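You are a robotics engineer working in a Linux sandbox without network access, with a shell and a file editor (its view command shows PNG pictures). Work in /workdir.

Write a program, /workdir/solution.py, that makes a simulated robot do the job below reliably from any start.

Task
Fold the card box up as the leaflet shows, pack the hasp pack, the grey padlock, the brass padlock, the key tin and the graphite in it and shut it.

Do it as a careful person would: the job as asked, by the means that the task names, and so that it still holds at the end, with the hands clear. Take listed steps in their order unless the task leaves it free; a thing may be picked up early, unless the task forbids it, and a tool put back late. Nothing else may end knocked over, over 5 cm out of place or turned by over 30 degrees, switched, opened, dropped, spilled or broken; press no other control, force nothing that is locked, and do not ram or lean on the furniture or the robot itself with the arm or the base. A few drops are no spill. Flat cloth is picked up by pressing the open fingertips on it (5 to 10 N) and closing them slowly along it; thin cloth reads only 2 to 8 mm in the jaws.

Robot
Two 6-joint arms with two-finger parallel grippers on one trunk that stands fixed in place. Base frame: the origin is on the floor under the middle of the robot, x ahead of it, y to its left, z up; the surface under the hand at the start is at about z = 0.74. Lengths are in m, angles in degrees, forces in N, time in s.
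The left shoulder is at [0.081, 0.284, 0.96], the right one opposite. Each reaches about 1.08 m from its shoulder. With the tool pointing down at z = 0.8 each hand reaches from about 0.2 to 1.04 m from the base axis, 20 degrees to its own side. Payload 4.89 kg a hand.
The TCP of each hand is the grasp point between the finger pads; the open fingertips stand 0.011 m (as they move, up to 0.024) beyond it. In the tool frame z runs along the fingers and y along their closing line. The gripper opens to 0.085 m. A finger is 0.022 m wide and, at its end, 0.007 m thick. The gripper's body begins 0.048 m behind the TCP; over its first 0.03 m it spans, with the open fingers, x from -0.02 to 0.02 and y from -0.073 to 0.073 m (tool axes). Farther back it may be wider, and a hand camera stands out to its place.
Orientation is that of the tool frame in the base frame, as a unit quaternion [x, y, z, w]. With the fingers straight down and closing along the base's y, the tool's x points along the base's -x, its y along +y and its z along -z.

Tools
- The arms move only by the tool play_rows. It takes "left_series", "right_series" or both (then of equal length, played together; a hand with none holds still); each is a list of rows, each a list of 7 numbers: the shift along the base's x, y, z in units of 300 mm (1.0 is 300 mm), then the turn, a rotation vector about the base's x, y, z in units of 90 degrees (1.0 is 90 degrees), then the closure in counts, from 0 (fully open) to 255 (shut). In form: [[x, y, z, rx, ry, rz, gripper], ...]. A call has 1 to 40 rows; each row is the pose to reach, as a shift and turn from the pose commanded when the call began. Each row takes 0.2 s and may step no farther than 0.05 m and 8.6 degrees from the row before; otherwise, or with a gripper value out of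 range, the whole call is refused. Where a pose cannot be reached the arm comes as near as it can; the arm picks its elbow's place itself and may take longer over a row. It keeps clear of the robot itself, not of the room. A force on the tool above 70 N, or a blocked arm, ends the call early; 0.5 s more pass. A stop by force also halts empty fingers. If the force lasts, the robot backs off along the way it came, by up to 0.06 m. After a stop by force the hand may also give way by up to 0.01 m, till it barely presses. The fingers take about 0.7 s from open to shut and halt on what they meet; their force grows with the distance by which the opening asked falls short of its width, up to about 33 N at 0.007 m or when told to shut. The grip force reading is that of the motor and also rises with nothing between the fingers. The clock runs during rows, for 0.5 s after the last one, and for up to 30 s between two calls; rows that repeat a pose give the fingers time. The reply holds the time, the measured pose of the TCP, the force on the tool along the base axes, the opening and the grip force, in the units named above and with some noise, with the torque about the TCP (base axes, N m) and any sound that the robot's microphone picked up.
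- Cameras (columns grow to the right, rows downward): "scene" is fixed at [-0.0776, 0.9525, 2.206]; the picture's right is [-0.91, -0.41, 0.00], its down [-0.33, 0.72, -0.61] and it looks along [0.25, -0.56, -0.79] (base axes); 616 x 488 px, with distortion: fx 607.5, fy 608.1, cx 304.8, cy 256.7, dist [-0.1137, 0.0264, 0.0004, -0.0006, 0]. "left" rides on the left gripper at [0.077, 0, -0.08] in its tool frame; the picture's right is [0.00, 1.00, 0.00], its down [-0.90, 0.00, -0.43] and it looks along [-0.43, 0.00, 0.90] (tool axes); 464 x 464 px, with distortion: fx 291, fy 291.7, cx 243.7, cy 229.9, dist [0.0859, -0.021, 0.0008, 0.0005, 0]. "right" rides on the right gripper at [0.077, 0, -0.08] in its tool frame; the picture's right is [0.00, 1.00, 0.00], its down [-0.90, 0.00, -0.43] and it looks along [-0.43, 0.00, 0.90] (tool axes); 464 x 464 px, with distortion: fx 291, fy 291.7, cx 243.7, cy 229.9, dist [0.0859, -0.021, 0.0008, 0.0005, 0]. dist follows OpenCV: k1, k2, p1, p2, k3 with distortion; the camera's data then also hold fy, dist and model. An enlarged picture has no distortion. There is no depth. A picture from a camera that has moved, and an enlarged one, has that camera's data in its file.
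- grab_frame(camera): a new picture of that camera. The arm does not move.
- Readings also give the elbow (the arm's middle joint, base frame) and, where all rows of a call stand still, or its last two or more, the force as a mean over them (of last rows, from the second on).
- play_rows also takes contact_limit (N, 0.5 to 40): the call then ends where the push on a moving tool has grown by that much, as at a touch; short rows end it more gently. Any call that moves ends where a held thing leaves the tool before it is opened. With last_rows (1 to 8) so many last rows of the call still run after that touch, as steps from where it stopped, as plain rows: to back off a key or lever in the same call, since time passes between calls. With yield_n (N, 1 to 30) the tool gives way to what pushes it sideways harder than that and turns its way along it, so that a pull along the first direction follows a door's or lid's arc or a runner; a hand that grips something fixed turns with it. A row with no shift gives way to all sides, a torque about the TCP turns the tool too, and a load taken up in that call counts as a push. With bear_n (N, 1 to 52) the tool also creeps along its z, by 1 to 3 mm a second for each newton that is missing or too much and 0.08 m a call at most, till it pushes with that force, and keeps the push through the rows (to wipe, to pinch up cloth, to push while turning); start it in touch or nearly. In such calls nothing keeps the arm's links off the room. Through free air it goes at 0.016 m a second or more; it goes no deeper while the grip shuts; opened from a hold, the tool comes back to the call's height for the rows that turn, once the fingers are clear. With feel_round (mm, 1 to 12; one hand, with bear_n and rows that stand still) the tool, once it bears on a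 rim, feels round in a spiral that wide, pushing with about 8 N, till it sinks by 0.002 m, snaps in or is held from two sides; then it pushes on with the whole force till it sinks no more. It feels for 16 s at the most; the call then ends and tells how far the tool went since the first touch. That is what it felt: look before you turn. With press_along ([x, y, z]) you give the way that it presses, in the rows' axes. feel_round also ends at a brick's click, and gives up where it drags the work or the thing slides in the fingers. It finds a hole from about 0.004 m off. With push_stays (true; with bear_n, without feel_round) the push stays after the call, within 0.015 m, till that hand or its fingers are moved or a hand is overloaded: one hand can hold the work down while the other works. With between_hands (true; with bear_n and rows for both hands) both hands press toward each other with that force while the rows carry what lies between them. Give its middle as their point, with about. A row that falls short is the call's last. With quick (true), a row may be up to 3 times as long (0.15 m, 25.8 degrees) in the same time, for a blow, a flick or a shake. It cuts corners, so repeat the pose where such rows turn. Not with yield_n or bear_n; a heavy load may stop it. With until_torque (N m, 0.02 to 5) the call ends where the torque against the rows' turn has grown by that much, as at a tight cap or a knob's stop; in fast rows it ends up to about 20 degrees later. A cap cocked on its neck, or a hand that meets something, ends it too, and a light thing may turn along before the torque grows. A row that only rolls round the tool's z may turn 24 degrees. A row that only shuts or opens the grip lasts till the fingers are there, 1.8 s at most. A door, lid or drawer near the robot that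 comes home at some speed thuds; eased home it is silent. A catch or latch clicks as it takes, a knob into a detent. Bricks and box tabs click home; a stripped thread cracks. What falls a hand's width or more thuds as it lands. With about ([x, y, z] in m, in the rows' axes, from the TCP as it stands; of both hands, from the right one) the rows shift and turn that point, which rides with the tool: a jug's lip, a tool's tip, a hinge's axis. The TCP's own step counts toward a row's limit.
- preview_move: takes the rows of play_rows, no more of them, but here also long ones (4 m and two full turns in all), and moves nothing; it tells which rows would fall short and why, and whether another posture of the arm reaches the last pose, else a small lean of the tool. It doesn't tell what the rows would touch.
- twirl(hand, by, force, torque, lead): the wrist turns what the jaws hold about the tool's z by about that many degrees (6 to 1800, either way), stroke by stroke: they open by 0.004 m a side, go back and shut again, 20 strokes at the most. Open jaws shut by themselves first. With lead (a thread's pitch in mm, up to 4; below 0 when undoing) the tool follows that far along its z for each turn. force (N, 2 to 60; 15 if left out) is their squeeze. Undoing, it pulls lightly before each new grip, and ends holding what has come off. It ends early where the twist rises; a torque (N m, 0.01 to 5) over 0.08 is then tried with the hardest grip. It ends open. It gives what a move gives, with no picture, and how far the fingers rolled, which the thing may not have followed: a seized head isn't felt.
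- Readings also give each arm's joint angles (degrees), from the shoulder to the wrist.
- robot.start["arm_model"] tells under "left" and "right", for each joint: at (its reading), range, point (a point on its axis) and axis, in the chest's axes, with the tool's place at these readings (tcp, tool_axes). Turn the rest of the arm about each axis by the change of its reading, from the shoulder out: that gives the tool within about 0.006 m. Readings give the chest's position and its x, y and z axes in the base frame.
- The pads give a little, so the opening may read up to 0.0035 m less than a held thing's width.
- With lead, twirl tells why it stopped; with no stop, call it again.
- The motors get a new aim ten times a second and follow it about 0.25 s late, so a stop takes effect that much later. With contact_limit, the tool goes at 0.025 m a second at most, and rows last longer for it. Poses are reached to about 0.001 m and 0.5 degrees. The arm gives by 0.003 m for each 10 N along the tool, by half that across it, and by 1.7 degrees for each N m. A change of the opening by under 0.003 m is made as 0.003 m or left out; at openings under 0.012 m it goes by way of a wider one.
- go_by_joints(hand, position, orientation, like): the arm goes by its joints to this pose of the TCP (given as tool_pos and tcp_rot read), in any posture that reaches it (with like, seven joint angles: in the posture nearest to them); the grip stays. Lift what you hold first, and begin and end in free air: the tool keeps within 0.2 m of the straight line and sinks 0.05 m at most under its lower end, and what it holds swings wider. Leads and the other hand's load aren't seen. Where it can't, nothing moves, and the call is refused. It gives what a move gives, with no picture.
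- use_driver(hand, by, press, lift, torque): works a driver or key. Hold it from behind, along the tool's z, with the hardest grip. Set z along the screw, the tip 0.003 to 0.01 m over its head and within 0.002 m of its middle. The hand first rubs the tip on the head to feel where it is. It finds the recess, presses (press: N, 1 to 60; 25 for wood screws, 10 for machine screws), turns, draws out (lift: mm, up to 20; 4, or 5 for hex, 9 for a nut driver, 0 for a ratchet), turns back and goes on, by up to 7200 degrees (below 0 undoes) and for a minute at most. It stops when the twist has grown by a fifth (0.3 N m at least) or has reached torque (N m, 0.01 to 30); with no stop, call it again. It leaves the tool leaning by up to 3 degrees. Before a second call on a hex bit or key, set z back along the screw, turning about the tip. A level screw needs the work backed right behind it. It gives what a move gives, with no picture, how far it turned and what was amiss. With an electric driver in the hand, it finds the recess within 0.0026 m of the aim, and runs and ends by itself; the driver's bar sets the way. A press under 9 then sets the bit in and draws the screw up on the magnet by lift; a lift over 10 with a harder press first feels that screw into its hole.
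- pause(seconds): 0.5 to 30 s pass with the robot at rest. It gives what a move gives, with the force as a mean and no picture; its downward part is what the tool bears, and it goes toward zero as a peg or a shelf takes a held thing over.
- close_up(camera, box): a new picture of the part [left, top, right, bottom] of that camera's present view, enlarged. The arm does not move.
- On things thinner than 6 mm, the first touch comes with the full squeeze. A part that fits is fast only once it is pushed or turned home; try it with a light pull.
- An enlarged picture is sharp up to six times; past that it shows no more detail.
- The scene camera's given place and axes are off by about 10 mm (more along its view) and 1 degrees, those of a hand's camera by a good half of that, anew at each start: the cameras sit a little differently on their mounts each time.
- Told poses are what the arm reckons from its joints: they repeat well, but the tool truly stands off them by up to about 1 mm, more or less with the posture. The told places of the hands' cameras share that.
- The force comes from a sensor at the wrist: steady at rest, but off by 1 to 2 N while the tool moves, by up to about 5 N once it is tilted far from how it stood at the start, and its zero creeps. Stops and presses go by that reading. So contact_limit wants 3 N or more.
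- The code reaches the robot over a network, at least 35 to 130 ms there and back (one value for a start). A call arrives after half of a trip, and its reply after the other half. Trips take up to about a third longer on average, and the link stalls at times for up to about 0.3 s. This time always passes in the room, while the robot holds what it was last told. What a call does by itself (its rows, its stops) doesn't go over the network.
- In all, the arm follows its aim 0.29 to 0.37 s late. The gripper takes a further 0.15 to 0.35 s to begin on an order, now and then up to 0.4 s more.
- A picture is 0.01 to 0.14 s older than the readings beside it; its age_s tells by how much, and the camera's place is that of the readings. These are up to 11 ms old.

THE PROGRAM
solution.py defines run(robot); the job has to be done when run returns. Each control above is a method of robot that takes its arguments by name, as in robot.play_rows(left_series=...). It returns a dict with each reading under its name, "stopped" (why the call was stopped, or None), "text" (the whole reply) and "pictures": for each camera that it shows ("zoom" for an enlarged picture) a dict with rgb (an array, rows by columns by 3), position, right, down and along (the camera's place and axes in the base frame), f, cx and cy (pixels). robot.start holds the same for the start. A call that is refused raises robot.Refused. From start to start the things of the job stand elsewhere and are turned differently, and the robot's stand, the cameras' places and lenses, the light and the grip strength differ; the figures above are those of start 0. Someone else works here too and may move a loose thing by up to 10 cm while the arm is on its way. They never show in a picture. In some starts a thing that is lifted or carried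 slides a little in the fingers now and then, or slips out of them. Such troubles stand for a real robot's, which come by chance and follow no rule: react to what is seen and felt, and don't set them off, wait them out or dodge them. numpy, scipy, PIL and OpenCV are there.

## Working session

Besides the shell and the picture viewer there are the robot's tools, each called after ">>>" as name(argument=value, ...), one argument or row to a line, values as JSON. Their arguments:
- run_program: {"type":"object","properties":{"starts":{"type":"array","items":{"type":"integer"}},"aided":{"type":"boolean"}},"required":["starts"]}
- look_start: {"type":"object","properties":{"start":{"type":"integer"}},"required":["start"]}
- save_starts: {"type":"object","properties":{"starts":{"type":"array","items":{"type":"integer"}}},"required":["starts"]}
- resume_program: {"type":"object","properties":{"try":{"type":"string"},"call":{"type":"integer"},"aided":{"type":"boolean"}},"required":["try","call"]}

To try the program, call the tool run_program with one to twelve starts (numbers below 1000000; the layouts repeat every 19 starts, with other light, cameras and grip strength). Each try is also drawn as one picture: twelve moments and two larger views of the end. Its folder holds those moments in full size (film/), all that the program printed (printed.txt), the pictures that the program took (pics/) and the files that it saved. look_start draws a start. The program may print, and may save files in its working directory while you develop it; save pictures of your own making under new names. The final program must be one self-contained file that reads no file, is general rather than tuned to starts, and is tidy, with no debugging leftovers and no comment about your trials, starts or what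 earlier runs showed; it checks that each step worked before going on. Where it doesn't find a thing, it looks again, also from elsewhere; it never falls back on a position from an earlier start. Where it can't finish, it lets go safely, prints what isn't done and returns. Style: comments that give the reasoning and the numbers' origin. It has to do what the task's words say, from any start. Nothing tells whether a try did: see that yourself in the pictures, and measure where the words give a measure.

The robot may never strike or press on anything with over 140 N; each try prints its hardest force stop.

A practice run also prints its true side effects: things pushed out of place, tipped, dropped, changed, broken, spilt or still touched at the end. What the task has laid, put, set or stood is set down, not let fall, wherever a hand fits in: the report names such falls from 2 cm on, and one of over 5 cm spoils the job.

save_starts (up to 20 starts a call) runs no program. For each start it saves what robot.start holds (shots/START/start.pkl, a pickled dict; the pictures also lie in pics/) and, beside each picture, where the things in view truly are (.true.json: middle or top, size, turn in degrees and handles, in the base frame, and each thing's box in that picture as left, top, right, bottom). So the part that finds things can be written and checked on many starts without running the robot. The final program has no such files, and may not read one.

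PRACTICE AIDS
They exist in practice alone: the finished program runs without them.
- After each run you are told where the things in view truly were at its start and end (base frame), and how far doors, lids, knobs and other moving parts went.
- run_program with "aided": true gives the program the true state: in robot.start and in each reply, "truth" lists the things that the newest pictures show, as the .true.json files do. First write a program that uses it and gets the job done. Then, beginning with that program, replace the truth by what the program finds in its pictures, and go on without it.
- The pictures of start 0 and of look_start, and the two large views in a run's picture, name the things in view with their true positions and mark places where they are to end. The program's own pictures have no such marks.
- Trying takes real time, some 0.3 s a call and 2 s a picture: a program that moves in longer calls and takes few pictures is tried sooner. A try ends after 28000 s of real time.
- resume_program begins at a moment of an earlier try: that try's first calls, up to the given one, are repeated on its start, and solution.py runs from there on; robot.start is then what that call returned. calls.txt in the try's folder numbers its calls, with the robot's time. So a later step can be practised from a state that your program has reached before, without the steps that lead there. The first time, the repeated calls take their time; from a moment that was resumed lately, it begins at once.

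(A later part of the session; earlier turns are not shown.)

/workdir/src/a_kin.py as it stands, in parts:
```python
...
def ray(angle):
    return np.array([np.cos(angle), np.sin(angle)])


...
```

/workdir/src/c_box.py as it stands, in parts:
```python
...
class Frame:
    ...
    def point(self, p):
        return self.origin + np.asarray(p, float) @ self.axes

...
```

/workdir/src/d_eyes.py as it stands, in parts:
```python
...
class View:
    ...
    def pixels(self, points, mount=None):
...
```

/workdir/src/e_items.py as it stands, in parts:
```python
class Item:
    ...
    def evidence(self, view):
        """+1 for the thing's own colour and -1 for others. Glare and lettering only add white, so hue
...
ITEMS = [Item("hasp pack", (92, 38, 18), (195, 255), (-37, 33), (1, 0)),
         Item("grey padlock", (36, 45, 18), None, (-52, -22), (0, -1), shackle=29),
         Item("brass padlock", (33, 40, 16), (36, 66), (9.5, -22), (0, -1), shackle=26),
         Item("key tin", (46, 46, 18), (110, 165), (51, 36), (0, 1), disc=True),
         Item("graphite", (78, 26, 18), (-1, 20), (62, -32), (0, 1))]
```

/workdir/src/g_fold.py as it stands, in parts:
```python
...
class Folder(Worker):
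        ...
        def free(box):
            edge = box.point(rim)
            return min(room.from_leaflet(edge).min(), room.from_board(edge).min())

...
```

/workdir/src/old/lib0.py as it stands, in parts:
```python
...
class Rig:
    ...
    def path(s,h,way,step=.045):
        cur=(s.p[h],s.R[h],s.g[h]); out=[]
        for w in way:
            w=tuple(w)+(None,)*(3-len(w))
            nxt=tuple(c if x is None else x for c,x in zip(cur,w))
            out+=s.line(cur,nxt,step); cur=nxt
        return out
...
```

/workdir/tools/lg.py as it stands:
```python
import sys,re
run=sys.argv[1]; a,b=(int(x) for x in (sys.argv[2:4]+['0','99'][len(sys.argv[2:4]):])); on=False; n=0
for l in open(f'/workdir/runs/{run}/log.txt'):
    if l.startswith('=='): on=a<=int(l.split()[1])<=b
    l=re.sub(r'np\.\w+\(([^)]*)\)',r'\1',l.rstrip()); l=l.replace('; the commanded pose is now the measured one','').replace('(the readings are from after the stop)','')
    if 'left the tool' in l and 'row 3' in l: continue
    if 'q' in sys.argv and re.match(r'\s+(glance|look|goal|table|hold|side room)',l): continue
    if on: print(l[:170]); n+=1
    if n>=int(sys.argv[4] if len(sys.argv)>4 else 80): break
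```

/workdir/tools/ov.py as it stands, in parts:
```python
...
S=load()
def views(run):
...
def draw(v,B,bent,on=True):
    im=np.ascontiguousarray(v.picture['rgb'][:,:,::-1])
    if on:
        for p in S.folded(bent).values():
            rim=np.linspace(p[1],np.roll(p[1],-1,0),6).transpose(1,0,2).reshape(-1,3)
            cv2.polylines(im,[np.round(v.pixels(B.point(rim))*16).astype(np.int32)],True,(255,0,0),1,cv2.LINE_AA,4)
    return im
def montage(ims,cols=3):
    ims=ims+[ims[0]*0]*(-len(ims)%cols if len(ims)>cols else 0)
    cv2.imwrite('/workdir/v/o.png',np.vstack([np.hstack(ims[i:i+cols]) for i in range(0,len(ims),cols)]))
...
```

>>> run_program(
  starts=[17,0,14,9],
  aided=true,
)

```text
start 17: the program ran to its end; ended at 914 s after 517 calls; force stops 0; side effects: none; picture: runs/044_start17/film.png
truly, at the start (base frame, m): card box middle [0.435, -0.168, 0.741], turned 166.0 degrees; hasp pack middle [0.537, 0.242, 0.76], turned -45.0 degrees; card box inside top [0.434, -0.17, 0.743], turned 166.0 degrees; grey padlock middle [0.533, 0.126, 0.76], turned -45.0 degrees; brass padlock middle [0.469, 0.186, 0.759], turned -45.0 degrees; key tin middle [0.634, 0.193, 0.76], turned -45.0 degrees; graphite middle [0.592, 0.286, 0.76], turned -45.0 degrees; box leaflet middle [0.832, -0.185, 0.873], turned -89.0 degrees; card box left front ear middle [0.585, -0.088, 0.741], turned to -0.0 degrees (shut 90.0, open 0.0); card box left side middle [0.557, -0.199, 0.741], turned to 0.0 degrees (shut 90.0, open 0.0); card box left back ear middle [0.529, -0.309, 0.741], turned to 0.0 degrees (shut 90.0, open 0.0); shed set board middle [0.556, 0.207, 0.745], turned -45.0 degrees; card box front wall middle [0.463, -0.058, 0.741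], turned to -0.0 degrees (shut 90.0, open 0.0); card box wall top middle [0.469, -0.031, 0.741], turned to -0.0 degrees (shut 90.0, open 0.0); card box inner wall middle [0.476, -0.004, 0.741], turned to -0.0 degrees (shut 90.0, open 0.0); card box back wall middle [0.407, -0.279, 0.741], turned to -0.0 degrees (shut 90.0, open 0.0)
truly, at the end (base frame, m): card box inside top [0.503, -0.162, 0.743], turned 180.0 degrees; card box back wall middle [0.503, -0.25, 0.766], turned to 88.0 degrees (shut 90.0, open 0.0); card box lid middle [0.503, -0.167, 0.787], turned to 94.2 degrees (shut 90.0, open 0.0); card box wall top middle [0.504, -0.074, 0.79], turned to 93.0 degrees (shut 90.0, open 0.0); card box left lid wing middle [0.599, -0.165, 0.768], turned to 93.7 degrees (shut 90.0, open 0.0); card box left side middle [0.605, -0.161, 0.766], turned to 89.6 degrees (shut 90.0, open 0.0); card box inner wall middle [0.504, -0.078, 0.766], turned to 86.2 degrees (shut 90.0, open 0.0); card box front wall middle [0.504, -0.071, 0.766], turned to 89.4 degrees (shut 90.0, open 0.0); card box lid flap middle [0.504, -0.083, 0.764], turned to 85.6 degrees (shut 90.0, open 0.0); card box right lid wing middle [0.407, -0.164, 0.768], turned to 93.1 degrees (shut 90.0, open 0.0); card box right side middle [0.402, -0.16, 0.766], turned to 89.6 degrees (shut 90.0, open 0.0); box leaflet middle [0.832, -0.185, 0.873], turned -89.0 degrees; shed set board middle [0.556, 0.207, 0.745], turned -45.0 degrees
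truly, parts that move: card box left front ear turns from 90 (shut) to 0 (open) degrees: -0 at the start, -27.4 to 153.3 on the way, 89.6 at the end; card box left side turns from 90 (shut) to 0 (open) degrees: 0 at the start, 0 to 146 on the way, 89.6 at the end; card box left back ear turns from 90 (shut) to 0 (open) degrees: 0 at the start, -27.4 to 157.1 on the way, 89.5 at the end; card box front wall turns from 90 (shut) to 0 (open) degrees: -0 at the start, -0 to 90.4 on the way, 89.4 at the end; card box wall top turns from 90 (shut) to 0 (open) degrees: -0 at the start, -0 to 95 on the way, 93 at the end; card box inner wall turns from 90 (shut) to 0 (open) degrees: -0 at the start, -0 to 121.9 on the way, 86.2 at the end; card box back wall turns from 90 (shut) to 0 (open) degrees: -0 at the start, -0.1 to 90.5 on the way, 88 at the end; card box left lid wing turns from 90 (shut) to 0 (open) degrees: 0 at the start, 0 to 157 on the way, 93.7 at the end

start 0: the program ran to its end; ended at 655 s after 348 calls; force stops 0; side effects: none; picture: runs/044_start0/film.png
truly, at the start (base frame, m): card box middle [0.438, -0.195, 0.741], turned 169.0 degrees; hasp pack middle [0.356, 0.266, 0.76], turned 28.0 degrees; card box inside top [0.438, -0.197, 0.743], turned 169.0 degrees; grey padlock middle [0.465, 0.227, 0.76], turned 28.0 degrees; brass padlock middle [0.388, 0.184, 0.759], turned 28.0 degrees; key tin middle [0.431, 0.344, 0.76], turned 28.0 degrees; graphite middle [0.33, 0.331, 0.76], turned 28.0 degrees; box leaflet middle [0.705, -0.211, 0.873], turned -95.0 degrees; card box left front ear middle [0.584, -0.106, 0.741], turned to -0.0 degrees (shut 90.0, open 0.0); card box front wall middle [0.46, -0.083, 0.741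], turned to -0.0 degrees (shut 90.0, open 0.0); card box wall top middle [0.466, -0.056, 0.741], turned to -0.0 degrees (shut 90.0, open 0.0); card box left side middle [0.562, -0.219, 0.741], turned to 0.0 degrees (shut 90.0, open 0.0); card box inner wall middle [0.471, -0.029, 0.741], turned to -0.0 degrees (shut 90.0, open 0.0); shed set board middle [0.395, 0.273, 0.745], turned 28.0 degrees; card box left back ear middle [0.54, -0.33, 0.741], turned to 0.0 degrees (shut 90.0, open 0.0); card box back wall middle [0.417, -0.306, 0.741], turned to -0.0 degrees (shut 90.0, open 0.0)
truly, at the end (base frame, m): card box middle [0.471, -0.103, 0.741], turned 168.0 degrees; hasp pack middle [0.439, -0.062, 0.752], turned -11.0 degrees; card box inside top [0.471, -0.105, 0.743], turned 168.0 degrees; grey padlock middle [0.413, -0.132, 0.752], turned 168.0 degrees; brass padlock middle [0.474, -0.14, 0.751], turned 168.0 degrees; key tin middle [0.431, 0.344, 0.76], turned 28.0 degrees; graphite middle [0.33, 0.331, 0.76], turned 28.0 degrees; card box lid flap middle [0.419, -0.349, 0.902], turned to 59.9 degrees (shut 90.0, open 0.0); card box left lid wing middle [0.528, -0.3, 0.844], turned to 93.7 degrees (shut 90.0, open 0.0); card box wall top middle [0.489, -0.019, 0.791], turned to 90.2 degrees (shut 90.0, open 0.0); card box lid middle [0.432, -0.29, 0.828], turned to -0.1 degrees (shut 90.0, open 0.0); card box inner wall middle [0.488, -0.023, 0.766], turned to 89.0 degrees (shut 90.0, open 0.0); card box front wall middle [0.49, -0.016, 0.766], turned to 89.4 degrees (shut 90.0, open 0.0); card box right side middle [0.372, -0.082, 0.766], turned to 89.2 degrees (shut 90.0, open 0.0); card box left side middle [0.571, -0.124, 0.766], turned to 89.2 degrees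 (shut 90.0, open 0.0); card box left front ear middle [0.56, -0.034, 0.766], turned to 89.6 degrees (shut 90.0, open 0.0)
truly, parts that move: card box left front ear turns from 90 (shut) to 0 (open) degrees: -0 at the start, -25.9 to 154.6 on the way, 89.6 at the end; card box front wall turns from 90 (shut) to 0 (open) degrees: -0 at the start, -0 to 90.5 on the way, 89.4 at the end; card box wall top turns from 90 (shut) to 0 (open) degrees: -0 at the start, -0 to 92 on the way, 90.2 at the end; card box left side turns from 90 (shut) to 0 (open) degrees: 0 at the start, 0 to 145.4 on the way, 89.2 at the end; card box inner wall turns from 90 (shut) to 0 (open) degrees: -0 at the start, -0 to 121.4 on the way, 89 at the end; card box left back ear turns from 90 (shut) to 0 (open) degrees: 0 at the start, -25.8 to 155.6 on the way, 85.2 at the end; card box back wall turns from 90 (shut) to 0 (open) degrees: -0 at the start, -0.3 to 90.5 on the way, 40.4 at the end; card box left lid wing turns from 90 (shut) to 0 (open) degrees: 0 at the start, 0 to 157 on the way, 93.7 at the end

start 14: the program ran to its end; ended at 487 s after 267 calls; force stops 0; side effects: none; picture: runs/044_start14/film.png
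truly, at the start (base frame, m): card box middle [0.425, -0.21, 0.741], turned -7.0 degrees; hasp pack middle [0.577, 0.237, 0.76], turned 83.0 degrees; card box inside top [0.425, -0.208, 0.743], turned -7.0 degrees; grey padlock middle [0.671, 0.304, 0.76], turned 83.0 degrees; brass padlock middle [0.662, 0.216, 0.759], turned 83.0 degrees; key tin middle [0.556, 0.343, 0.76], turned 83.0 degrees; graphite middle [0.508, 0.253, 0.76], turned 83.0 degrees; box leaflet middle [0.721, -0.2, 0.873], turned -87.0 degrees; card box right back ear middle [0.565, -0.114, 0.741], turned to 0.0 degrees (shut 90.0, open 0.0); card box right side middle [0.55, -0.226, 0.741], turned to 0.0 degrees (shut 90.0, open 0.0); card box right lid wing middle [0.569, -0.001, 0.741], turned to 0.0 degrees (shut 90.0, open 0.0); card box right front ear middle [0.535, -0.34, 0.741], turned to -0.0 degrees (shut 90.0, open 0.0); card box back wall middle [0.44, -0.097, 0.741], turned to -0.0 degrees (shut 90.0, open 0.0); shed set board middle [0.593, 0.273, 0.745], turned 83.0 degrees; card box lid middle [0.454, 0.011, 0.741], turned to 0.0 degrees (shut 90.0, open 0.0); card box front wall middle [0.411, -0.323, 0.741], turned to -0.0 degrees (shut 90.0, open 0.0)
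truly, at the end (base frame, m): card box middle [0.52, -0.297, 0.742], turned 9.0 degrees; hasp pack middle [0.577, 0.237, 0.76], turned 83.0 degrees; card box inside top [0.519, -0.296, 0.743], turned 9.0 degrees; grey padlock middle [0.671, 0.304, 0.76], turned 83.0 degrees; brass padlock middle [0.662, 0.216, 0.759], turned 83.0 degrees; key tin middle [0.556, 0.343, 0.76], turned 83.0 degrees; graphite middle [0.508, 0.253, 0.76], turned 83.0 degrees; card box wall top middle [0.533, -0.382, 0.79], turned to 90.8 degrees (shut 90.0, open 0.0); card box right front ear middle [0.605, -0.37, 0.766], turned to 89.6 degrees (shut 90.0, open 0.0); card box right side middle [0.62, -0.281, 0.766], turned to 89.3 degrees (shut 90.0, open 0.0); box leaflet middle [0.725, -0.2, 0.873], turned -87.0 degrees; card box inner wall middle [0.533, -0.378, 0.766], turned to 88.3 degrees (shut 90.0, open 0.0); card box front wall middle [0.534, -0.385, 0.766], turned to 89.4 degrees (shut 90.0, open 0.0); card box right lid wing middle [0.598, -0.056, 0.742], turned to -0.0 degrees (shut 90.0, open 0.0); card box right back ear middle [0.608, -0.169, 0.766], turned to -12.8 degrees (shut 90.0, open 0.0); card box lid middle [0.484, -0.078, 0.742], turned to 0.0 degrees (shut 90.0, open 0.0)
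truly, parts that move: card box right back ear turns from 90 (shut) to 0 (open) degrees: 0 at the start, -27.7 to 0 on the way, -12.8 at the end; card box right side turns from 90 (shut) to 0 (open) degrees: 0 at the start, 0 to 146.1 on the way, 89.3 at the end; card box right lid wing turns from 90 (shut) to 0 (open) degrees: 0 at the start, 0 to 0.5 on the way, -0 at the end; card box right front ear turns from 90 (shut) to 0 (open) degrees: -0 at the start, -27.7 to 153.1 on the way, 89.6 at the end; card box back wall turns from 90 (shut) to 0 (open) degrees: -0 at the start, -0.3 to 5.2 on the way, 0 at the end; card box lid turns from 90 (shut) to 0 (open) degrees: 0 at the start, 0 to 0.2 on the way, 0 at the end; card box front wall turns from 90 (shut) to 0 (open) degrees: -0 at the start, -0.1 to 89.8 on the way, 89.4 at the end; card box lid flap turns from 90 (shut) to 0 (open) degrees: 0 at the start, 0 to 0 on the way, 0 at the end

start 9: the program ran to its end; ended at 690 s after 363 calls; force stops 0; side effects: none; picture: runs/044_start9/film.png
truly, at the start (base frame, m): card box middle [0.504, -0.152, 0.741], turned 163.0 degrees; hasp pack middle [0.535, 0.21, 0.76], turned -117.0 degrees; card box inside top [0.503, -0.153, 0.743], turned 163.0 degrees; grey padlock middle [0.424, 0.179, 0.76], turned -117.0 degrees; brass padlock middle [0.461, 0.259, 0.759], turned -117.0 degrees; key tin middle [0.518, 0.104, 0.76], turned -117.0 degrees; graphite middle [0.594, 0.172, 0.76], turned -117.0 degrees; box leaflet middle [0.786, -0.199, 0.873], turned -89.0 degrees; card box left side middle [0.624, -0.19, 0.741], turned to 0.0 degrees (shut 90.0, open 0.0); card box left back ear middle [0.59, -0.298, 0.741], turned to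 0.0 degrees (shut 90.0, open 0.0); shed set board middle [0.507, 0.182, 0.745], turned -117.0 degrees; card box left front ear middle [0.659, -0.08, 0.741], turned to -0.0 degrees (shut 90.0, open 0.0); card box left lid wing middle [0.547, -0.402, 0.741], turned to 0.0 degrees (shut 90.0, open 0.0); card box back wall middle [0.47, -0.26, 0.741], turned to -0.0 degrees (shut 90.0, open 0.0); card box front wall middle [0.538, -0.043, 0.741], turned to -0.0 degrees (shut 90.0, open 0.0); card box lid middle [0.437, -0.364, 0.741], turned to 0.0 degrees (shut 90.0, open 0.0)
truly, at the end (base frame, m): card box middle [0.502, -0.158, 0.741], turned 180.0 degrees; hasp pack middle [0.46, -0.125, 0.752], turned 179.0 degrees; card box inside top [0.502, -0.16, 0.743], turned 180.0 degrees; grey padlock middle [0.451, -0.197, 0.752], turned -180.0 degrees; brass padlock middle [0.512, -0.194, 0.751], turned 180.0 degrees; key tin middle [0.518, 0.104, 0.76], turned -117.0 degrees; graphite middle [0.594, 0.172, 0.76], turned -117.0 degrees; card box lid flap middle [0.501, -0.409, 0.901], turned to 61.5 degrees (shut 90.0, open 0.0); card box wall top middle [0.503, -0.072, 0.79], turned to 91.8 degrees (shut 90.0, open 0.0); card box left lid wing middle [0.597, -0.34, 0.844], turned to 94.6 degrees (shut 90.0, open 0.0); card box lid middle [0.502, -0.349, 0.827], turned to -0.1 degrees (shut 90.0, open 0.0); card box inner wall middle [0.503, -0.076, 0.766], turned to 87.3 degrees (shut 90.0, open 0.0); card box front wall middle [0.503, -0.069, 0.766], turned to 89.4 degrees (shut 90.0, open 0.0); card box right side middle [0.401, -0.158, 0.766], turned to 89.4 degrees (shut 90.0, open 0.0); card box left side middle [0.604, -0.159, 0.766], turned to 89.4 degrees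 (shut 90.0, open 0.0); card box right lid wing middle [0.406, -0.339, 0.844], turned to 94.0 degrees (shut 90.0, open 0.0)
truly, parts that move: card box left side turns from 90 (shut) to 0 (open) degrees: 0 at the start, 0 to 146.1 on the way, 89.4 at the end; card box left back ear turns from 90 (shut) to 0 (open) degrees: 0 at the start, -27.7 to 153.9 on the way, 85.4 at the end; card box left front ear turns from 90 (shut) to 0 (open) degrees: -0 at the start, -27.7 to 153.2 on the way, 89.6 at the end; card box left lid wing turns from 90 (shut) to 0 (open) degrees: 0 at the start, 0 to 158.4 on the way, 94.6 at the end; card box back wall turns from 90 (shut) to 0 (open) degrees: -0 at the start, -0.1 to 90.5 on the way, 40.2 at the end; card box front wall turns from 90 (shut) to 0 (open) degrees: -0 at the start, -0 to 90.4 on the way, 89.4 at the end; card box lid turns from 90 (shut) to 0 (open) degrees: 0 at the start, -3.7 to 0.2 on the way, -0.1 at the end; card box inner wall turns from 90 (shut) to 0 (open) degrees: -0 at the start, -0 to 121.7 on the way, 87.3 at the end
```

```bash
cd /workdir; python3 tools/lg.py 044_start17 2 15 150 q
```

```text
== 2 fold the front ears in #65 129s real 157
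   [143s #74] ear mid FL [0.4 0.5 0.8] FR [-4.1 -1.1 45.1] lfe=55 ls=89 rbe=-12
   [148s #78] ear peak FL [ 1.1  0.1 -0.1] FR [-3.9 -0.7 44.9] lfe=153
   [156s #82] ear mid FL [-0.5 -0.3  0.3] FR [-4.1 -0.4 44.9] rfe=54 rs=89 ls=87
   [161s #86] ear peak FL [-0.1  0.4  0. ] FR [-4.  -0.2 44.8] rfe=154
   [171s #92] true at [ 0.2 -0.7] 0.1 lfe=82 rfe=82
== 3 lock the front wall #92 171s real 207
   push 15.3 44.0 slid -2.0 [ 0.8 14.8  4.4]
   [207s #108] rolled FL [-2.9 -3.4 25. ] FR [-2.5 -5.1 44.3] rfe=90 wt=48 iw=122 fw=90 rs=87
   !! room 5
   STOP stopped in row 8 (left hand): the held thing left the tool
   HEARD click, click
   [223s #117] press 38 clicks 2 FL [ 0.7  0.1 -0.3] FR [-7.8 -3.7 37.1] wt=93 lfe=90 iw=88 ls=90 rs=90
   [233s #123] true at [-2.  -0.8] 0.5 iw=86
== 4 fold the back ears in #123 233s real 293
   [249s #132] ear mid FL [-5.   0.5 43.7] FR [ 1.  -0.1  0.2] lbe=55
   [253s #136] ear peak FL [-5.1  0.3 43.8] FR [ 0.3 -0.5  0.1] lbe=157
   [261s #140] ear mid FL [-5.  -0.1 43.5] FR [-0.3 -0.7  0. ] rbe=56
   [266s #144] ear peak FL [-5.1  0.2 43.9] FR [-2.6 -2.3 -1.5] rbe=154
   [276s #150] true at [-0.2 -1.3] 0.5 lbe=84
== 5 lift the tuck #150 276s real 345
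   push 16.5 33.0 slid -0.5 [  0.6 -15.9  -0.5]
   [312s #165] peak FL [-4.6  9.1 44.9] FR [ 1.5 -2.8  1.9] tuck=108 rbe=83
   [322s #171] true at [-0.4 -0.9] 0.2 tuck=63
== 6 fold the back wall up #171 322s real 396
   [343s #182] raised 98 FL [-2.  -1.5 14.7] FR [ 1.5 -1.6 -7.1] tuck=36 bw=90
   [362s #191] true at [-0.2 -1.6] 0.1 tuck=63 lid=-3
== 7 fold the wings in #191 362s real 447
   [381s #202] true at [-0.  -1.6] 0.4
   push 17.4 32.8 slid -0.8 [18.1  1.1 -0.6]
   [418s #217] peak FL [-6.3  1.7 44.1] FR [4.6 0.4 2.6] llw=157 lid=0 bw=4
   [428s #223] true at [-0.2 -0.9] 0.3 llw=94
   [437s #229] true at [-0.3 -1.1] 0.3
   [445s #235] true at [-0.1 -1.1] 0.3
   push 10.9 32.8 slid -1.9 [-11.4  -0.3   5.5]
   push 16.2 29.8 slid -2.4 [-16.7   1.    6.2]
   [483s #249] peak FL [-3.3 -2.4  3.4] FR [-0.4  3.  44.6] rlw=156
   [492s #255] true at [-0.2 -1.6] 0.6
== 8 raise the lid #255 492s real 585
   [514s #266] raised 98 FL [-0.3 -1.1 15.6] FR [-1.3 -2.2 -8.3] tuck=34 bw=90
   [533s #275] true at [ 0.  -1.4] 0.2 tuck=60 rlw=93
== 9 pack the hasp pack #275 533s real 638
   #278 spot hasp pack (array([ 34.4, 403.2,  11. ]), 1.31) err 0.7 1.4 -1 tilt 0
   #278 spot hasp pack (array([ 34.4, 403.2,  11. ]), 1.31) err 0.7 1.4 -1 tilt 0
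   #278 spot grey padlock (array([ 17.3, 276.1,  11. ]), 0.96) err -1.8 1.4 2 tilt 0
   #278 spot brass padlock (array([-45.1, 336.7,  11. ]), 1.02) err -1.1 0.7 0 tilt 0
   #278 spot key tin (array([129.8, 354.8,  11. ]), 1.06) err -0.7 0.0 0 tilt 0
   #278 spot graphite (array([ 87.2, 446.6,  11. ]), 1.13) err 0.0 -0.7 -2 tilt 0
   #280 spot hasp pack (array([ 36.5, 400.2,  11. ]), 1.27) err 4.2 0.7 0 tilt 0
   grip hasp pack 38.0 15.3
   set down -0.1 [0.1 0.2 2.5]
   #293 spot hasp pack (array([-40.,  34.,   3.]), 1.24) err 0.7 -0.2 0 tilt 0
== 10 pack the grey padlock #293 564s real 668
   #295 spot grey padlock (array([ 17.3, 274.1,  11. ]), 0.89) err -3.2 -0.0 3 tilt 0
   grip grey padlock 44.699999999999996 20.1
   set down 0.6 [-0.8 -0.5  1.8]
   #308 spot grey padlock (array([-52., -22.,   3.]), 0.75) err -3.3 1.3 -2 tilt 0
== 11 pack the brass padlock #308 589s real 693
   #310 spot brass padlock (array([-44.1, 335.7,  11. ]), 0.88) err -1.1 -0.7 0 tilt 0
   grip brass padlock 39.9 19.8
   set down -0.7 [ 0.2 -1.   0.7]
   #324 spot brass padlock None
   #326 spot brass padlock None
   #328 spot brass padlock None
   #330 spot brass padlock None
   #332 spot brass padlock None
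   #334 spot brass padlock None
   #336 spot brass padlock None
   #339 spot brass padlock (array([  7.5, -21. ,   3. ]), 0.6) err -3.4 -1.5 5 tilt 0
== 12 pack the key tin #339 646s real 741
   #341 spot key tin (array([129.8, 355.8,  11. ]), 0.93) err -1.4 0.7 0 tilt 0
   grip key tin 46.0 19.5
   set down 0.0 [-0.9 -0.4  3.1]
   #354 spot key tin (array([52., 35.,  3.]), 0.73) err 0.4 -0.8 0 tilt 0
== 13 pack the graphite #354 671s real 764
   #356 spot graphite (array([ 88.2, 446.6,  11. ]), 1.1) err 0.7 0.0 -1 tilt 0
   grip graphite 25.6 13.0
   STOP stopped in row 13 (left hand): the force on the tool changed by as much as was asked; the commanded pose now lies on the row's line, as far along as the tool got
   set down -0.2 [-1.4 -0.1  0.2] stopped in row 13 (left hand): the force on the tool changed by as much as was a
   #370 spot graphite (array([ 64.3, -35.1,   3. ]), 1.17) err -2.0 -0.5 0 tilt 0
== 14 shut the lid #370 700s real 792
   [714s #376] T158 FL [-1.1 -1.8 -1.5] FR [ 1.  -0.9  3. ] lid=67 rbe=90 lbe=90
   [718s #379] tuck 104 FL [-2.2  2.1 -1.7] FR [-0.8 -3.6  5.6] tuck=99
   [720s #381] T163 FL [-1.4  2.4 -2. ] FR [ 0.7 -2.8  7.4] tuck=97 lid=73
   [721s #383] T166 FL [-1.7  2.2 -2.6] FR [-0.9 -3.6  8.1] lid=75
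   [723s #385] T169 FL [-1.8  1.8 -2.3] FR [ 1.4 -3.8  7.3] lid=78
   [726s #388] T176 FL [-1.6 -1.1 -1.4] FR [ 0.6 -1.2  3.4] lid=85 tuck=94
   [727s #390] T181 FL [-1.6 -1.1 -1.1] FR [ 0.6 -1.   3.6] lid=91 tuck=90
   [729s #392] T184 FL [-1.4 -1.1 -1.6] FR [ 0.9 -1.4  7.4]
   [730s #394] T186 FL [-1.3 -1.2 -1.3] FR [-1.4 -1.  13.4] lid=93 tuck=88
   [745s #399] true at [0.2 0.3] -0.2
   [749s #402] true at [ 0.2 -0.8] 0.3 bw=89
   [760s #409] T158 FL [-1.6 -1.1 -0.8] FR [1.4 0.  1.1]
   [764s #412] tuck 104 FL [-1.7 -1.  -0.9] FR [1.3 0.3 0.7]
   [765s #414] T163 FL [-1.6 -1.1 -0.8] FR [0.7 0.5 1.3]
   [767s #416] T166 FL [-1.3 -1.2 -0.6] FR [ 1.  -0.1  1.7]
   [768s #418] T169 FL [-1.4 -0.9 -1.2] FR [ 0.3 -0.2  1.2]
   [771s #421] T176 FL [-1.4 -1.7 -1.1] FR [0.3 0.4 1.3]
   [773s #423] T181 FL [-1.5 -1.6 -0.7] FR [0.2 0.  1.4]
   [774s #425] T184 FL [-1.5 -1.7 -0.8] FR [-1.   0.6  8.5]
   [789s #430] true at [0.2 0.2] -0.1 tuck=86
   [793s #433] true at [ 0.2 -0.6] 0.3
   [805s #440] true at [-0.1  0.2] -0.1
   [812s #446] T158 FL [-1.6 -1.  -1.1] FR [0.9 0.3 1.2]
   [816s #449] tuck 104 FL [-1.  -1.  -0.8] FR [1.1 0.3 1.3]
   [818s #451] T163 FL [-1.7 -1.6 -1. ] FR [ 0.7 -0.5  0.9]
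   [820s #453] T166 FL [-1.1 -1.5 -0.7] FR [ 0.6 -0.3  1.3]
   [821s #455] T169 FL [-0.8 -1.4 -1. ] FR [0.8 0.1 0.5]
   [824s #458] T176 FL [-1.4 -1.5 -1.2] FR [0.8 0.4 1.5]
   [825s #460] T181 FL [-1.8 -1.5 -1.2] FR [0.1 0.  1.3]
   [827s #462] T184 FL [-1.9 -1.5 -1.2] FR [-0.5 -0.1  6.6]
   [828s #464] T186 FL [-1.7 -1.7 -1.5] FR [-1.6  0.3 12.3]
   [843s #469] true at [-0.2  0.3] -0.2 lid=94
   [847s #472] true at [ 0.1 -0.9] 0.3
   [859s #479] true at [-0.3  0.1] -0.1
   [867s #485] true at [-0.4  0.3] -0.2
   [874s #489] T158 FL [-2.1 -1.4 -0.9] FR [0.8 0.3 1.3]
   [878s #492] tuck 104 FL [-1.9 -0.8 -0.6] FR [0.5 0.2 1.2]
   [880s #494] T163 FL [-1.9 -0.8 -1.2] FR [0.9 0.  0.9]
   [881s #496] T166 FL [-1.3 -1.3 -1.6] FR [ 0.8 -0.3  1.2]
   [883s #498] T169 FL [-0.9 -1.3 -1.2] FR [ 1.1 -0.7  1.1]
   [886s #501] T176 FL [-2.3 -1.4 -1.3] FR [ 0.9 -0.4  1.2]
   [887s #503] T181 FL [-2.  -1.5 -1.3] FR [ 0.2 -0.1  1. ]
   [888s #505] T184 FL [-1.9 -1.1 -1.3] FR [-0.7  0.3  6. ]
   [890s #507] T186 FL [-2.1 -1.2 -1.4] FR [-0.2 -1.8 11.5]
   [905s #512] true at [-0.   0.2] -0.2
   [909s #515] true at [-0.2 -0.5] 0.3
FAILED Traceback (most recent call last):
  File "solution.py", line 1585, in run
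    step()
    ~~~~^^
  File "solution.py", line 1477, in shut
    self.repeat(act, done)
    ~~~~~~~~~~~^^^^^^^^^^^
  File "solution.py", line 902, in repeat
    raise Trouble(f"it did not work in {tries} attempts")
<run_path>.Trouble: it did not work in 4 attempts
```

View /workdir/runs/044_start17/film.png

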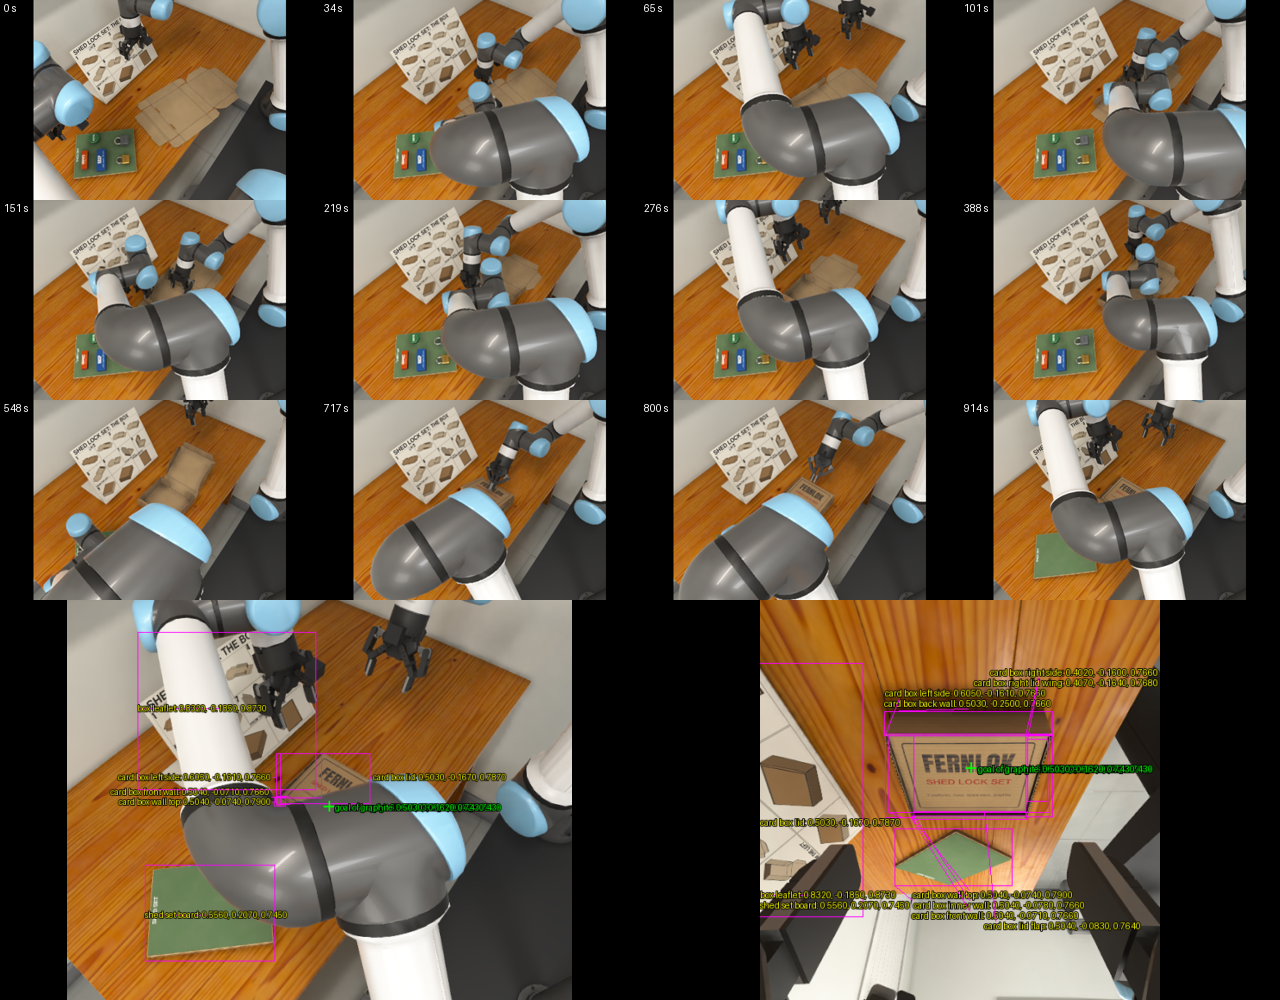

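```bash
cd /workdir && python3 tools/lg.py 044_start17 14 14 200 | grep -E "look|glance" | head -8; python3 tools/lg.py 044_start14 3 4 60 q | grep -v "ear mid"; for s in 0 9; do echo; python3 tools/lg.py 044_start$s 9 15 70 q | grep -v '^    '| tail -42; done
```

```text
   glance -7940.0 [ -3137. -20668. -32079.]
   look [(210, 0.86)] {}
   look [(219, 0.77), (219, 0.77)] {'lid': 83}
   glance -6348.0 [   307. -12152. -19292.]
   look [(215, 0.88)] {}
   look [(222, 0.76), (222, 0.76)] {'lid': 83}
   glance -6180.0 [   700. -11326. -18367.]
   look [(243, 0.88)] {}
== 3 lock the front wall #92 172s real 199
   push 12.5 44.0 slid -1.8 [-0.5 12.   0.1]
   push 15.7 41.9 slid -2.5 [-0.5 15.3  0.5]
   [210s #109] rolled FL [-1.6 -1.4 43.8] FR [ -1.4 -12.8  23.9] lfe=90 wt=98 iw=61 fw=89 ls=91 rfe=90 rs=91
   !! room 6
   !! room 6
   !! room 5
   [221s #116] press 38 clicks 0 FL [-6.2 -7.8 23.6] FR [ 2.3  1.8 -0.9]
   !! room 6
   [225s #120] press 37 clicks 0 FL [-6.2 -5.4 24.9] FR [ 2.5  1.4 -1.1]
   !! room 6
   !! room 6
   [229s #124] press 35 clicks 0 FL [-6.  -8.2 28.3] FR [ 2.7  1.8 -1.1]
   !! room 6
   !! room 5
   [240s #130] true at [ 0.9 -0.4] -0.0 iw=35 rfe=85 wt=57 rs=87 fw=51
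   [267s #141] rolled FL [-3.2  2.5 43.5] FR [  3.4 -18.4   7.4] iw=95 fw=74 wt=29 ls=90 rfe=89 rs=90
   !! room 6
   [278s #148] press 38 clicks 0 FL [-3.2 -4.7 17.9] FR [ 2.2 -0.7  1. ]
   [282s #152] press 37 clicks 0 FL [-3.6 -4.8 19.7] FR [2.9 0.1 0.7]
   [285s #156] press 35 clicks 0 FL [-4.3 -5.9 22.9] FR [3.1 0.4 0.6] fw=76
   HEARD thud
   [295s #162] true at [ 1.  -0.9] 0.1 iw=56 wt=51 rfe=84 fw=50 lfe=85 rs=87 ls=87
   [320s #173] rolled FL [-2.7 -1.4 43.8] FR [ 0.8 -3.4  6.9] lfe=90 wt=70 iw=104 fw=90 rfe=90
   [333s #181] press 38 clicks 0 FL [-3.4 -5.  27.4] FR [ 0.9  0.5 -0.5]
   [338s #185] press 37 clicks 0 FL [-3.6 -5.3 28.8] FR [-0.4  0.7 -0.3] rs=88
   [343s #189] press 35 clicks 0 FL [-4.3 -5.7 31.9] FR [ 0.7  0.6 -0.3]
   !! room 6
   [353s #195] true at [-0.  -1.2] -0.3
   [380s #206] rolled FL [-2.6 -2.8 43.4] FR [ 0.  -4.3  2.7]
   !! room 5
   [392s #213] press 38 clicks 0 FL [-4.7 -6.7 25.3] FR [0.9 0.8 0.1] iw=108
   [397s #217] press 37 clicks 0 FL [-3.3 -5.8 26.5] FR [ 1.  -0.4 -0.1]
   HEARD click, click
   [403s #221] press 35 clicks 2 FL [-3.  -5.7 26. ] FR [1.1 0.5 0.1] wt=91 iw=89 ls=89
   [413s #227] true at [-0.6 -1. ] -0.4
== 4 fold the back ears in #227 413s real 532
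   !! room 6
   !! room -22
Starting the step again: there is no room for the arms
   !! room 5
   [432s #237] true at [ 0.9 -1.4] -0.1
   !! room -21
Starting the step again: there is no room for the arms
   [450s #247] true at [ 0.8 -1.3] -0.2
   !! room -21
Starting the step again: there is no room for the arms
   !! room 5
   [469s #257] true at [ 1.1 -1.2] -0.1
   !! room -21
Starting the step again: there is no room for the arms
   [487s #267] true at [ 1.1 -1.2] -0.2
FAILED Traceback (most recent call last):
  File "solution.py", line 1585, in run
    step()
    ~~~~^^
  File "solution.py", line 1484, in <lambda>
    ("fold the back ears in", lambda: self.ears("back")),
                                      ~~~~~~~~~^^^^^^^^
  File "solution.py", line 1121, in ears

== 9 pack the hasp pack #278 529s real 627
   #281 spot hasp pack (array([-188.3,  335.5,   11. ]), 1.34) err 0.1 -1.6 0 tilt 0
   #281 spot hasp pack (array([-188.3,  335.5,   11. ]), 1.34) err 0.1 -1.6 0 tilt 0
   #281 spot grey padlock (array([-63.5, 310.9,  11. ]), 0.88) err -0.6 -2.0 5 tilt 0
   #281 spot brass padlock (array([-130.7,  251.6,   11. ]), 0.68) err -2.5 -0.7 1 tilt 0
   #281 spot key tin (array([-131.3,  428.3,   11. ]), 1.06) err 0.6 -0.8 0 tilt 0
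   #281 spot graphite (array([-228.6,  395.5,   11. ]), 1.0) err 0.2 0.6 2 tilt 0
   #283 spot hasp pack (array([-187. ,  338.9,   11. ]), 1.25) err 3.3 0.1 0 tilt 0
   grip hasp pack 37.6 12.8
   set down 0.4 [-1.1  1.1  3.9]
   #296 spot hasp pack (array([-37.,  33.,   3.]), 1.27) err 3.3 -0.1 0 tilt 0
== 10 pack the grey padlock #296 562s real 654
   #298 spot grey padlock (array([-61.7, 307.1,  11. ]), 0.89) err -4.6 -1.0 4 tilt 0
   grip grey padlock 45.199999999999996 19.1
   set down 0.8 [-0.6  1.2  2.9]
   #311 spot grey padlock (array([-50.8, -22.8,   3. ]), 0.75) err -3.6 0.4 -6 tilt 0
== 11 pack the brass padlock #311 588s real 679
   #313 spot brass padlock (array([-132.8,  252.2,   11. ]), 0.84) err -0.7 0.6 1 tilt 0
   grip brass padlock 40.0 18.9
   set down 0.5 [-0.7  1.5  3.3]
   #327 spot brass padlock None
   #329 spot brass padlock None
   #331 spot brass padlock None
   #333 spot brass padlock None
   #335 spot brass padlock None
   #337 spot brass padlock None
   #339 spot brass padlock None
   #342 spot brass padlock None
   #344 spot brass padlock None
   #346 spot brass padlock None
FAILED back (most recent call last):
  File "solution.py", line 1585, in run
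  File "solution.py", line 1489, in <lambda>
  File "solution.py", line 1416, in pack
  File "solution.py", line 900, in repeat
  File "solution.py", line 1405, in done
  File "solution.py", line 1290, in seek
<run_path>.Trouble: the brass padlock was not found


== 9 pack the hasp pack #294 567s real 642
   #297 spot hasp pack (array([ 35. , 369.5,  11. ]), 1.27) err -0.0 3.6 1 tilt 0
   #297 spot hasp pack (array([ 35. , 369.5,  11. ]), 1.27) err -0.0 3.6 1 tilt 0
   #297 spot grey padlock (array([-92.9, 345.2,  11. ]), 1.0) err -0.2 -1.5 0 tilt 0
   #297 spot brass padlock (array([-51.1, 423.3,  11. ]), 0.92) err 3.6 -1.0 0 tilt 0
   #297 spot key tin (array([ 17.4, 261.5,  11. ]), 0.94) err 2.2 3.6 0 tilt 0
   #297 spot graphite (array([ 92.2, 330.7,  11. ]), 1.12) err 1.8 2.2 -2 tilt 0
   #299 spot hasp pack (array([ 36. , 375.5,  11. ]), 1.22) err -5.8 1.7 1 tilt 0
   grip hasp pack 38.1 9.7
   set down -0.2 [-1.3  0.8  3. ]
   #312 spot hasp pack (array([-37.,  33.,   3.]), 1.26) err -5.2 2.8 0 tilt 0
== 10 pack the grey padlock #312 600s real 670
   #314 spot grey padlock (array([-92.9, 345.2,  11. ]), 0.85) err -0.2 -1.5 0 tilt 0
   grip grey padlock 45.1 17.3
   STOP stopped in row 13 (left hand): the force on the tool changed by as much as was asked; the commanded pose now lies on the row's line, as far along as the tool got
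   set down 0.8 [-0.6 -0.1 -1.1] stopped in row 13 (left hand): the force on the tool changed by as much as was a
   #327 spot grey padlock (array([-52.1, -22.3,   3. ]), 0.73) err 0.6 -1.1 0 tilt 0
== 11 pack the brass padlock #327 625s real 693
   #329 spot brass padlock (array([-53.1, 422.3,  11. ]), 0.62) err 2.3 -2.8 0 tilt 0
   grip brass padlock 39.9 17.7
   STOP stopped in row 13 (left hand): the force on the tool changed by as much as was asked; the commanded pose now lies on the row's line, as far along as the tool got
   set down 0.9 [-0.1  0.3  0.2] stopped in row 13 (left hand): the force on the tool changed by as much as was a
   #342 spot brass padlock None
   #344 spot brass padlock None
   #346 spot brass padlock None
   #348 spot brass padlock None
   #350 spot brass padlock None
   #352 spot brass padlock None
   #354 spot brass padlock None
   #357 spot brass padlock None
   #359 spot brass padlock None
   #361 spot brass padlock None
FAILED back (most recent call last):
  File "solution.py", line 1585, in run
  File "solution.py", line 1489, in <lambda>
  File "solution.py", line 1416, in pack
  File "solution.py", line 900, in repeat
  File "solution.py", line 1405, in done
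  File "solution.py", line 1290, in seek
<run_path>.Trouble: the brass padlock was not found
```

```bash
cd /workdir && python3 - <<'E'
import sys; sys.path.insert(0,'/workdir/tools')
from ov import *
ims=[]
for run,ns in (('044_start9',(329,342,348)),('044_start0',(313,327)),('044_start17',(324,))):
    k,get=views(run)
    for n in ns: v,B,bent,T=get(n); ims.append(draw(v,B,bent,False))
montage(ims)
E
```

```text
(no output)
```

View /workdir/v/o.png

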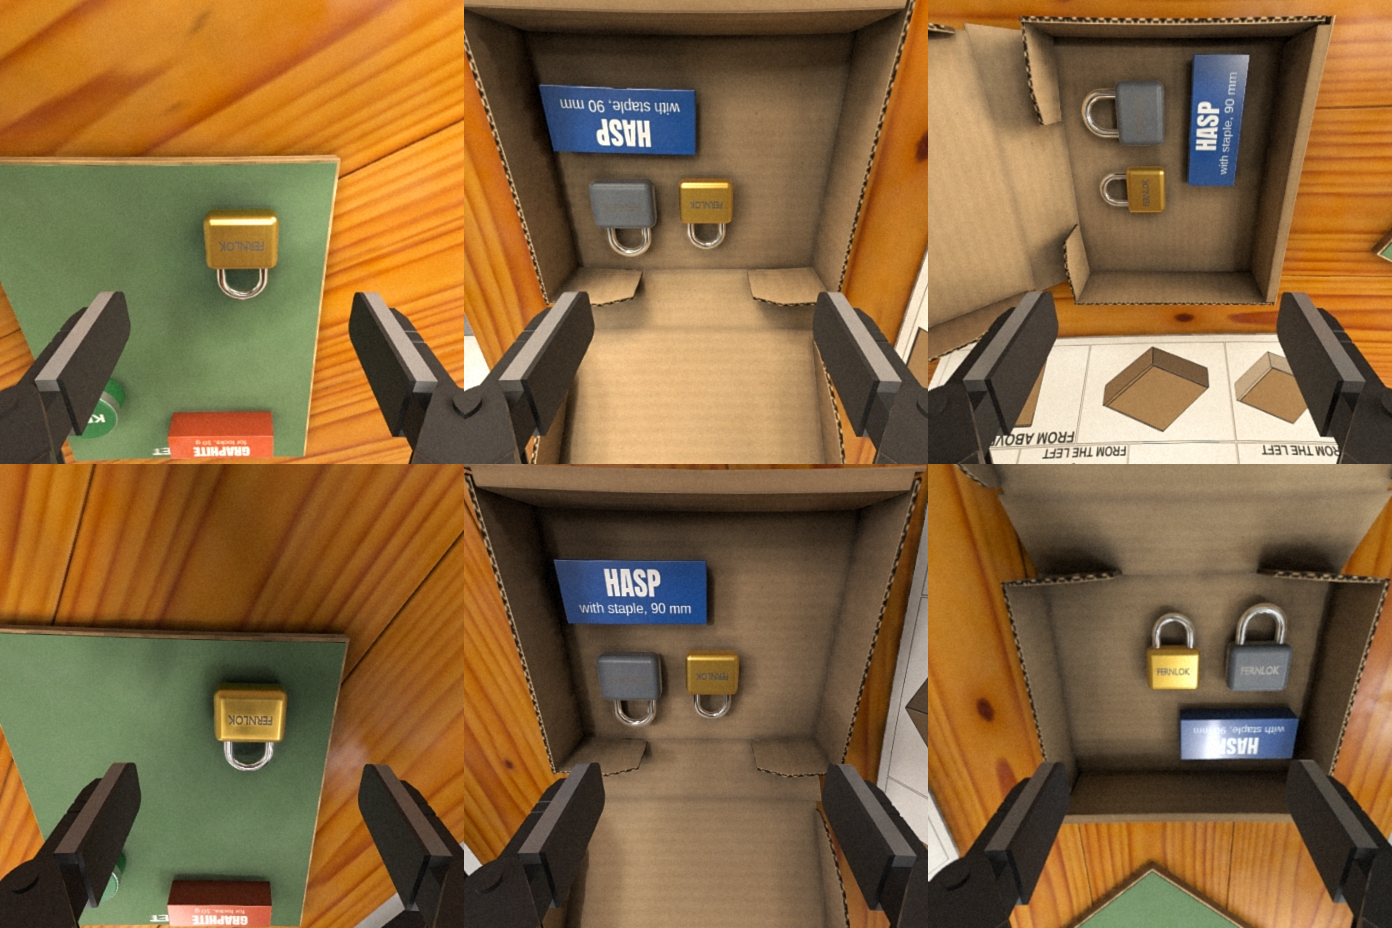

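```bash
cd /workdir && cat > /tmp/t5.py <<'E'
import sys; sys.path.insert(0,'/workdir/tools')
from ov import *
def stats(v,pts):
    px=v.pixels(pts)[None]
    hsv=cv2.cvtColor(cv2.GaussianBlur(v.rgb,(0,0),.8),cv2.COLOR_RGB2HSV)
    c=np.round(px[0]).astype(int); ok=(c>=0).all(1)&(c<464).all(1); c=c[ok]; c=c[v.free[c[:,1],c[:,0]]]
    if len(c)<50: return ''
    a=hsv[c[:,1],c[:,0]]; q=np.percentile(a,[10,50,90],axis=0)
    return 'h %2.0f %2.0f %2.0f s %.2f %.2f %.2f v %3.0f'%(*q[:,0],*q[:,1],q[1,2])
g=np.stack(np.meshgrid(np.arange(-13,14),np.arange(-13,14)),-1).reshape(-1,2)
for run,ns in (('044_start9',(297,329,342,348)),('044_start0',(281,313,327)),('044_start17',(278,310,324,339))):
    k,get=views(run)
    for n in ns:
        v,B,bent,T=get(n); t=T['brass padlock']; a=np.radians(t['yaw']+90); c=np.array(t['centre'])*1000; c[:2]-=S.ray(a)*13; c[2]+=8
        P=c+np.c_[g,g[:,0]*0]
        print(run[4:],n,'brass',stats(v,P),'| floor',stats(v,B.point(np.c_[g*(1.5,4)+(65,0),g[:,0]*0+3])),'| wood',stats(v,B.point(np.c_[g*(6,1)+(0,170),g[:,0]*0])))
E
python3 /tmp/t5.py
```

```text
start9 297 brass h 45 58 62 s 0.06 0.25 0.43 v 254 | floor  | wood h 28 31 33 s 0.83 0.87 0.93 v 175
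start9 329 brass h 35 37 45 s 0.43 0.71 0.74 v 161 | floor  | wood 
start9 342 brass h 37 38 43 s 0.52 0.70 0.73 v 155 | floor h 30 31 32 s 0.42 0.43 0.45 v 138 | wood 
start9 348 brass h 33 35 38 s 0.61 0.74 0.76 v 139 | floor h 30 31 32 s 0.43 0.44 0.45 v 130 | wood h 27 30 32 s 0.78 0.82 0.88 v 198
start0 281 brass h 35 36 39 s 0.56 0.72 0.75 v 130 | floor  | wood h 28 30 32 s 0.84 0.88 0.93 v 157
start0 313 brass h 38 40 41 s 0.53 0.67 0.70 v 155 | floor  | wood h 29 30 32 s 0.84 0.86 0.90 v 126
start0 327 brass h 36 38 39 s 0.54 0.70 0.72 v 132 | floor h 30 31 32 s 0.41 0.43 0.44 v 124 | wood 
start17 278 brass h 40 44 53 s 0.40 0.56 0.67 v 248 | floor  | wood h 28 31 32 s 0.81 0.85 0.91 v 176
start17 310 brass h 37 39 40 s 0.51 0.69 0.71 v 134 | floor  | wood 
start17 324 brass h 40 43 52 s 0.40 0.56 0.66 v 239 | floor h 30 31 32 s 0.42 0.43 0.45 v 119 | wood h 27 30 31 s 0.74 0.80 0.85 v 183
start17 339 brass h 40 42 48 s 0.47 0.57 0.66 v 226 | floor h 30 31 32 s 0.42 0.43 0.45 v 115 | wood h 27 30 31 s 0.73 0.80 0.87 v 171
```

```bash
cd /workdir && cat > /tmp/t6.py <<'E'
import sys; sys.path.insert(0,'/workdir/tools')
from ov import *
ims=[]
for run,ns,i in (('044_start9',(329,342),2),('044_start0',(327,),2),('044_start17',(324,),2),('044_start0',(298,327),1)):
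    k,get=views(run)
    for n in ns:
        v,B,bent,T=get(n); e=S.ITEMS[i].evidence(v)
        ims.append(cv2.cvtColor(((e+1)*127).astype(np.uint8),cv2.COLOR_GRAY2BGR)[60:330,100:370])
montage(ims)
E
python3 /tmp/t6.py
```

```text
(no output)
```

View /workdir/v/o.png

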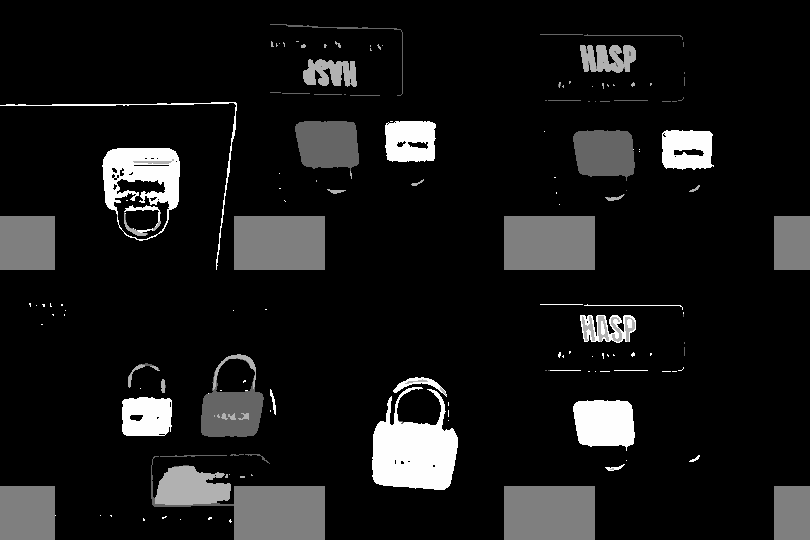

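```bash
cd /workdir && python3 - <<'E'
import sys; sys.path.insert(0,'/workdir/tools')
from ov import *
ims=[]
for run,ns in (('044_start17',(398,401,402)),('044_start14',(109,141,173))):
    k,get=views(run)
    for n in ns: v,B,bent,T=get(n); ims.append(draw(v,B,bent,'17' in run))
montage(ims)
E
```

```text
(no output)
```

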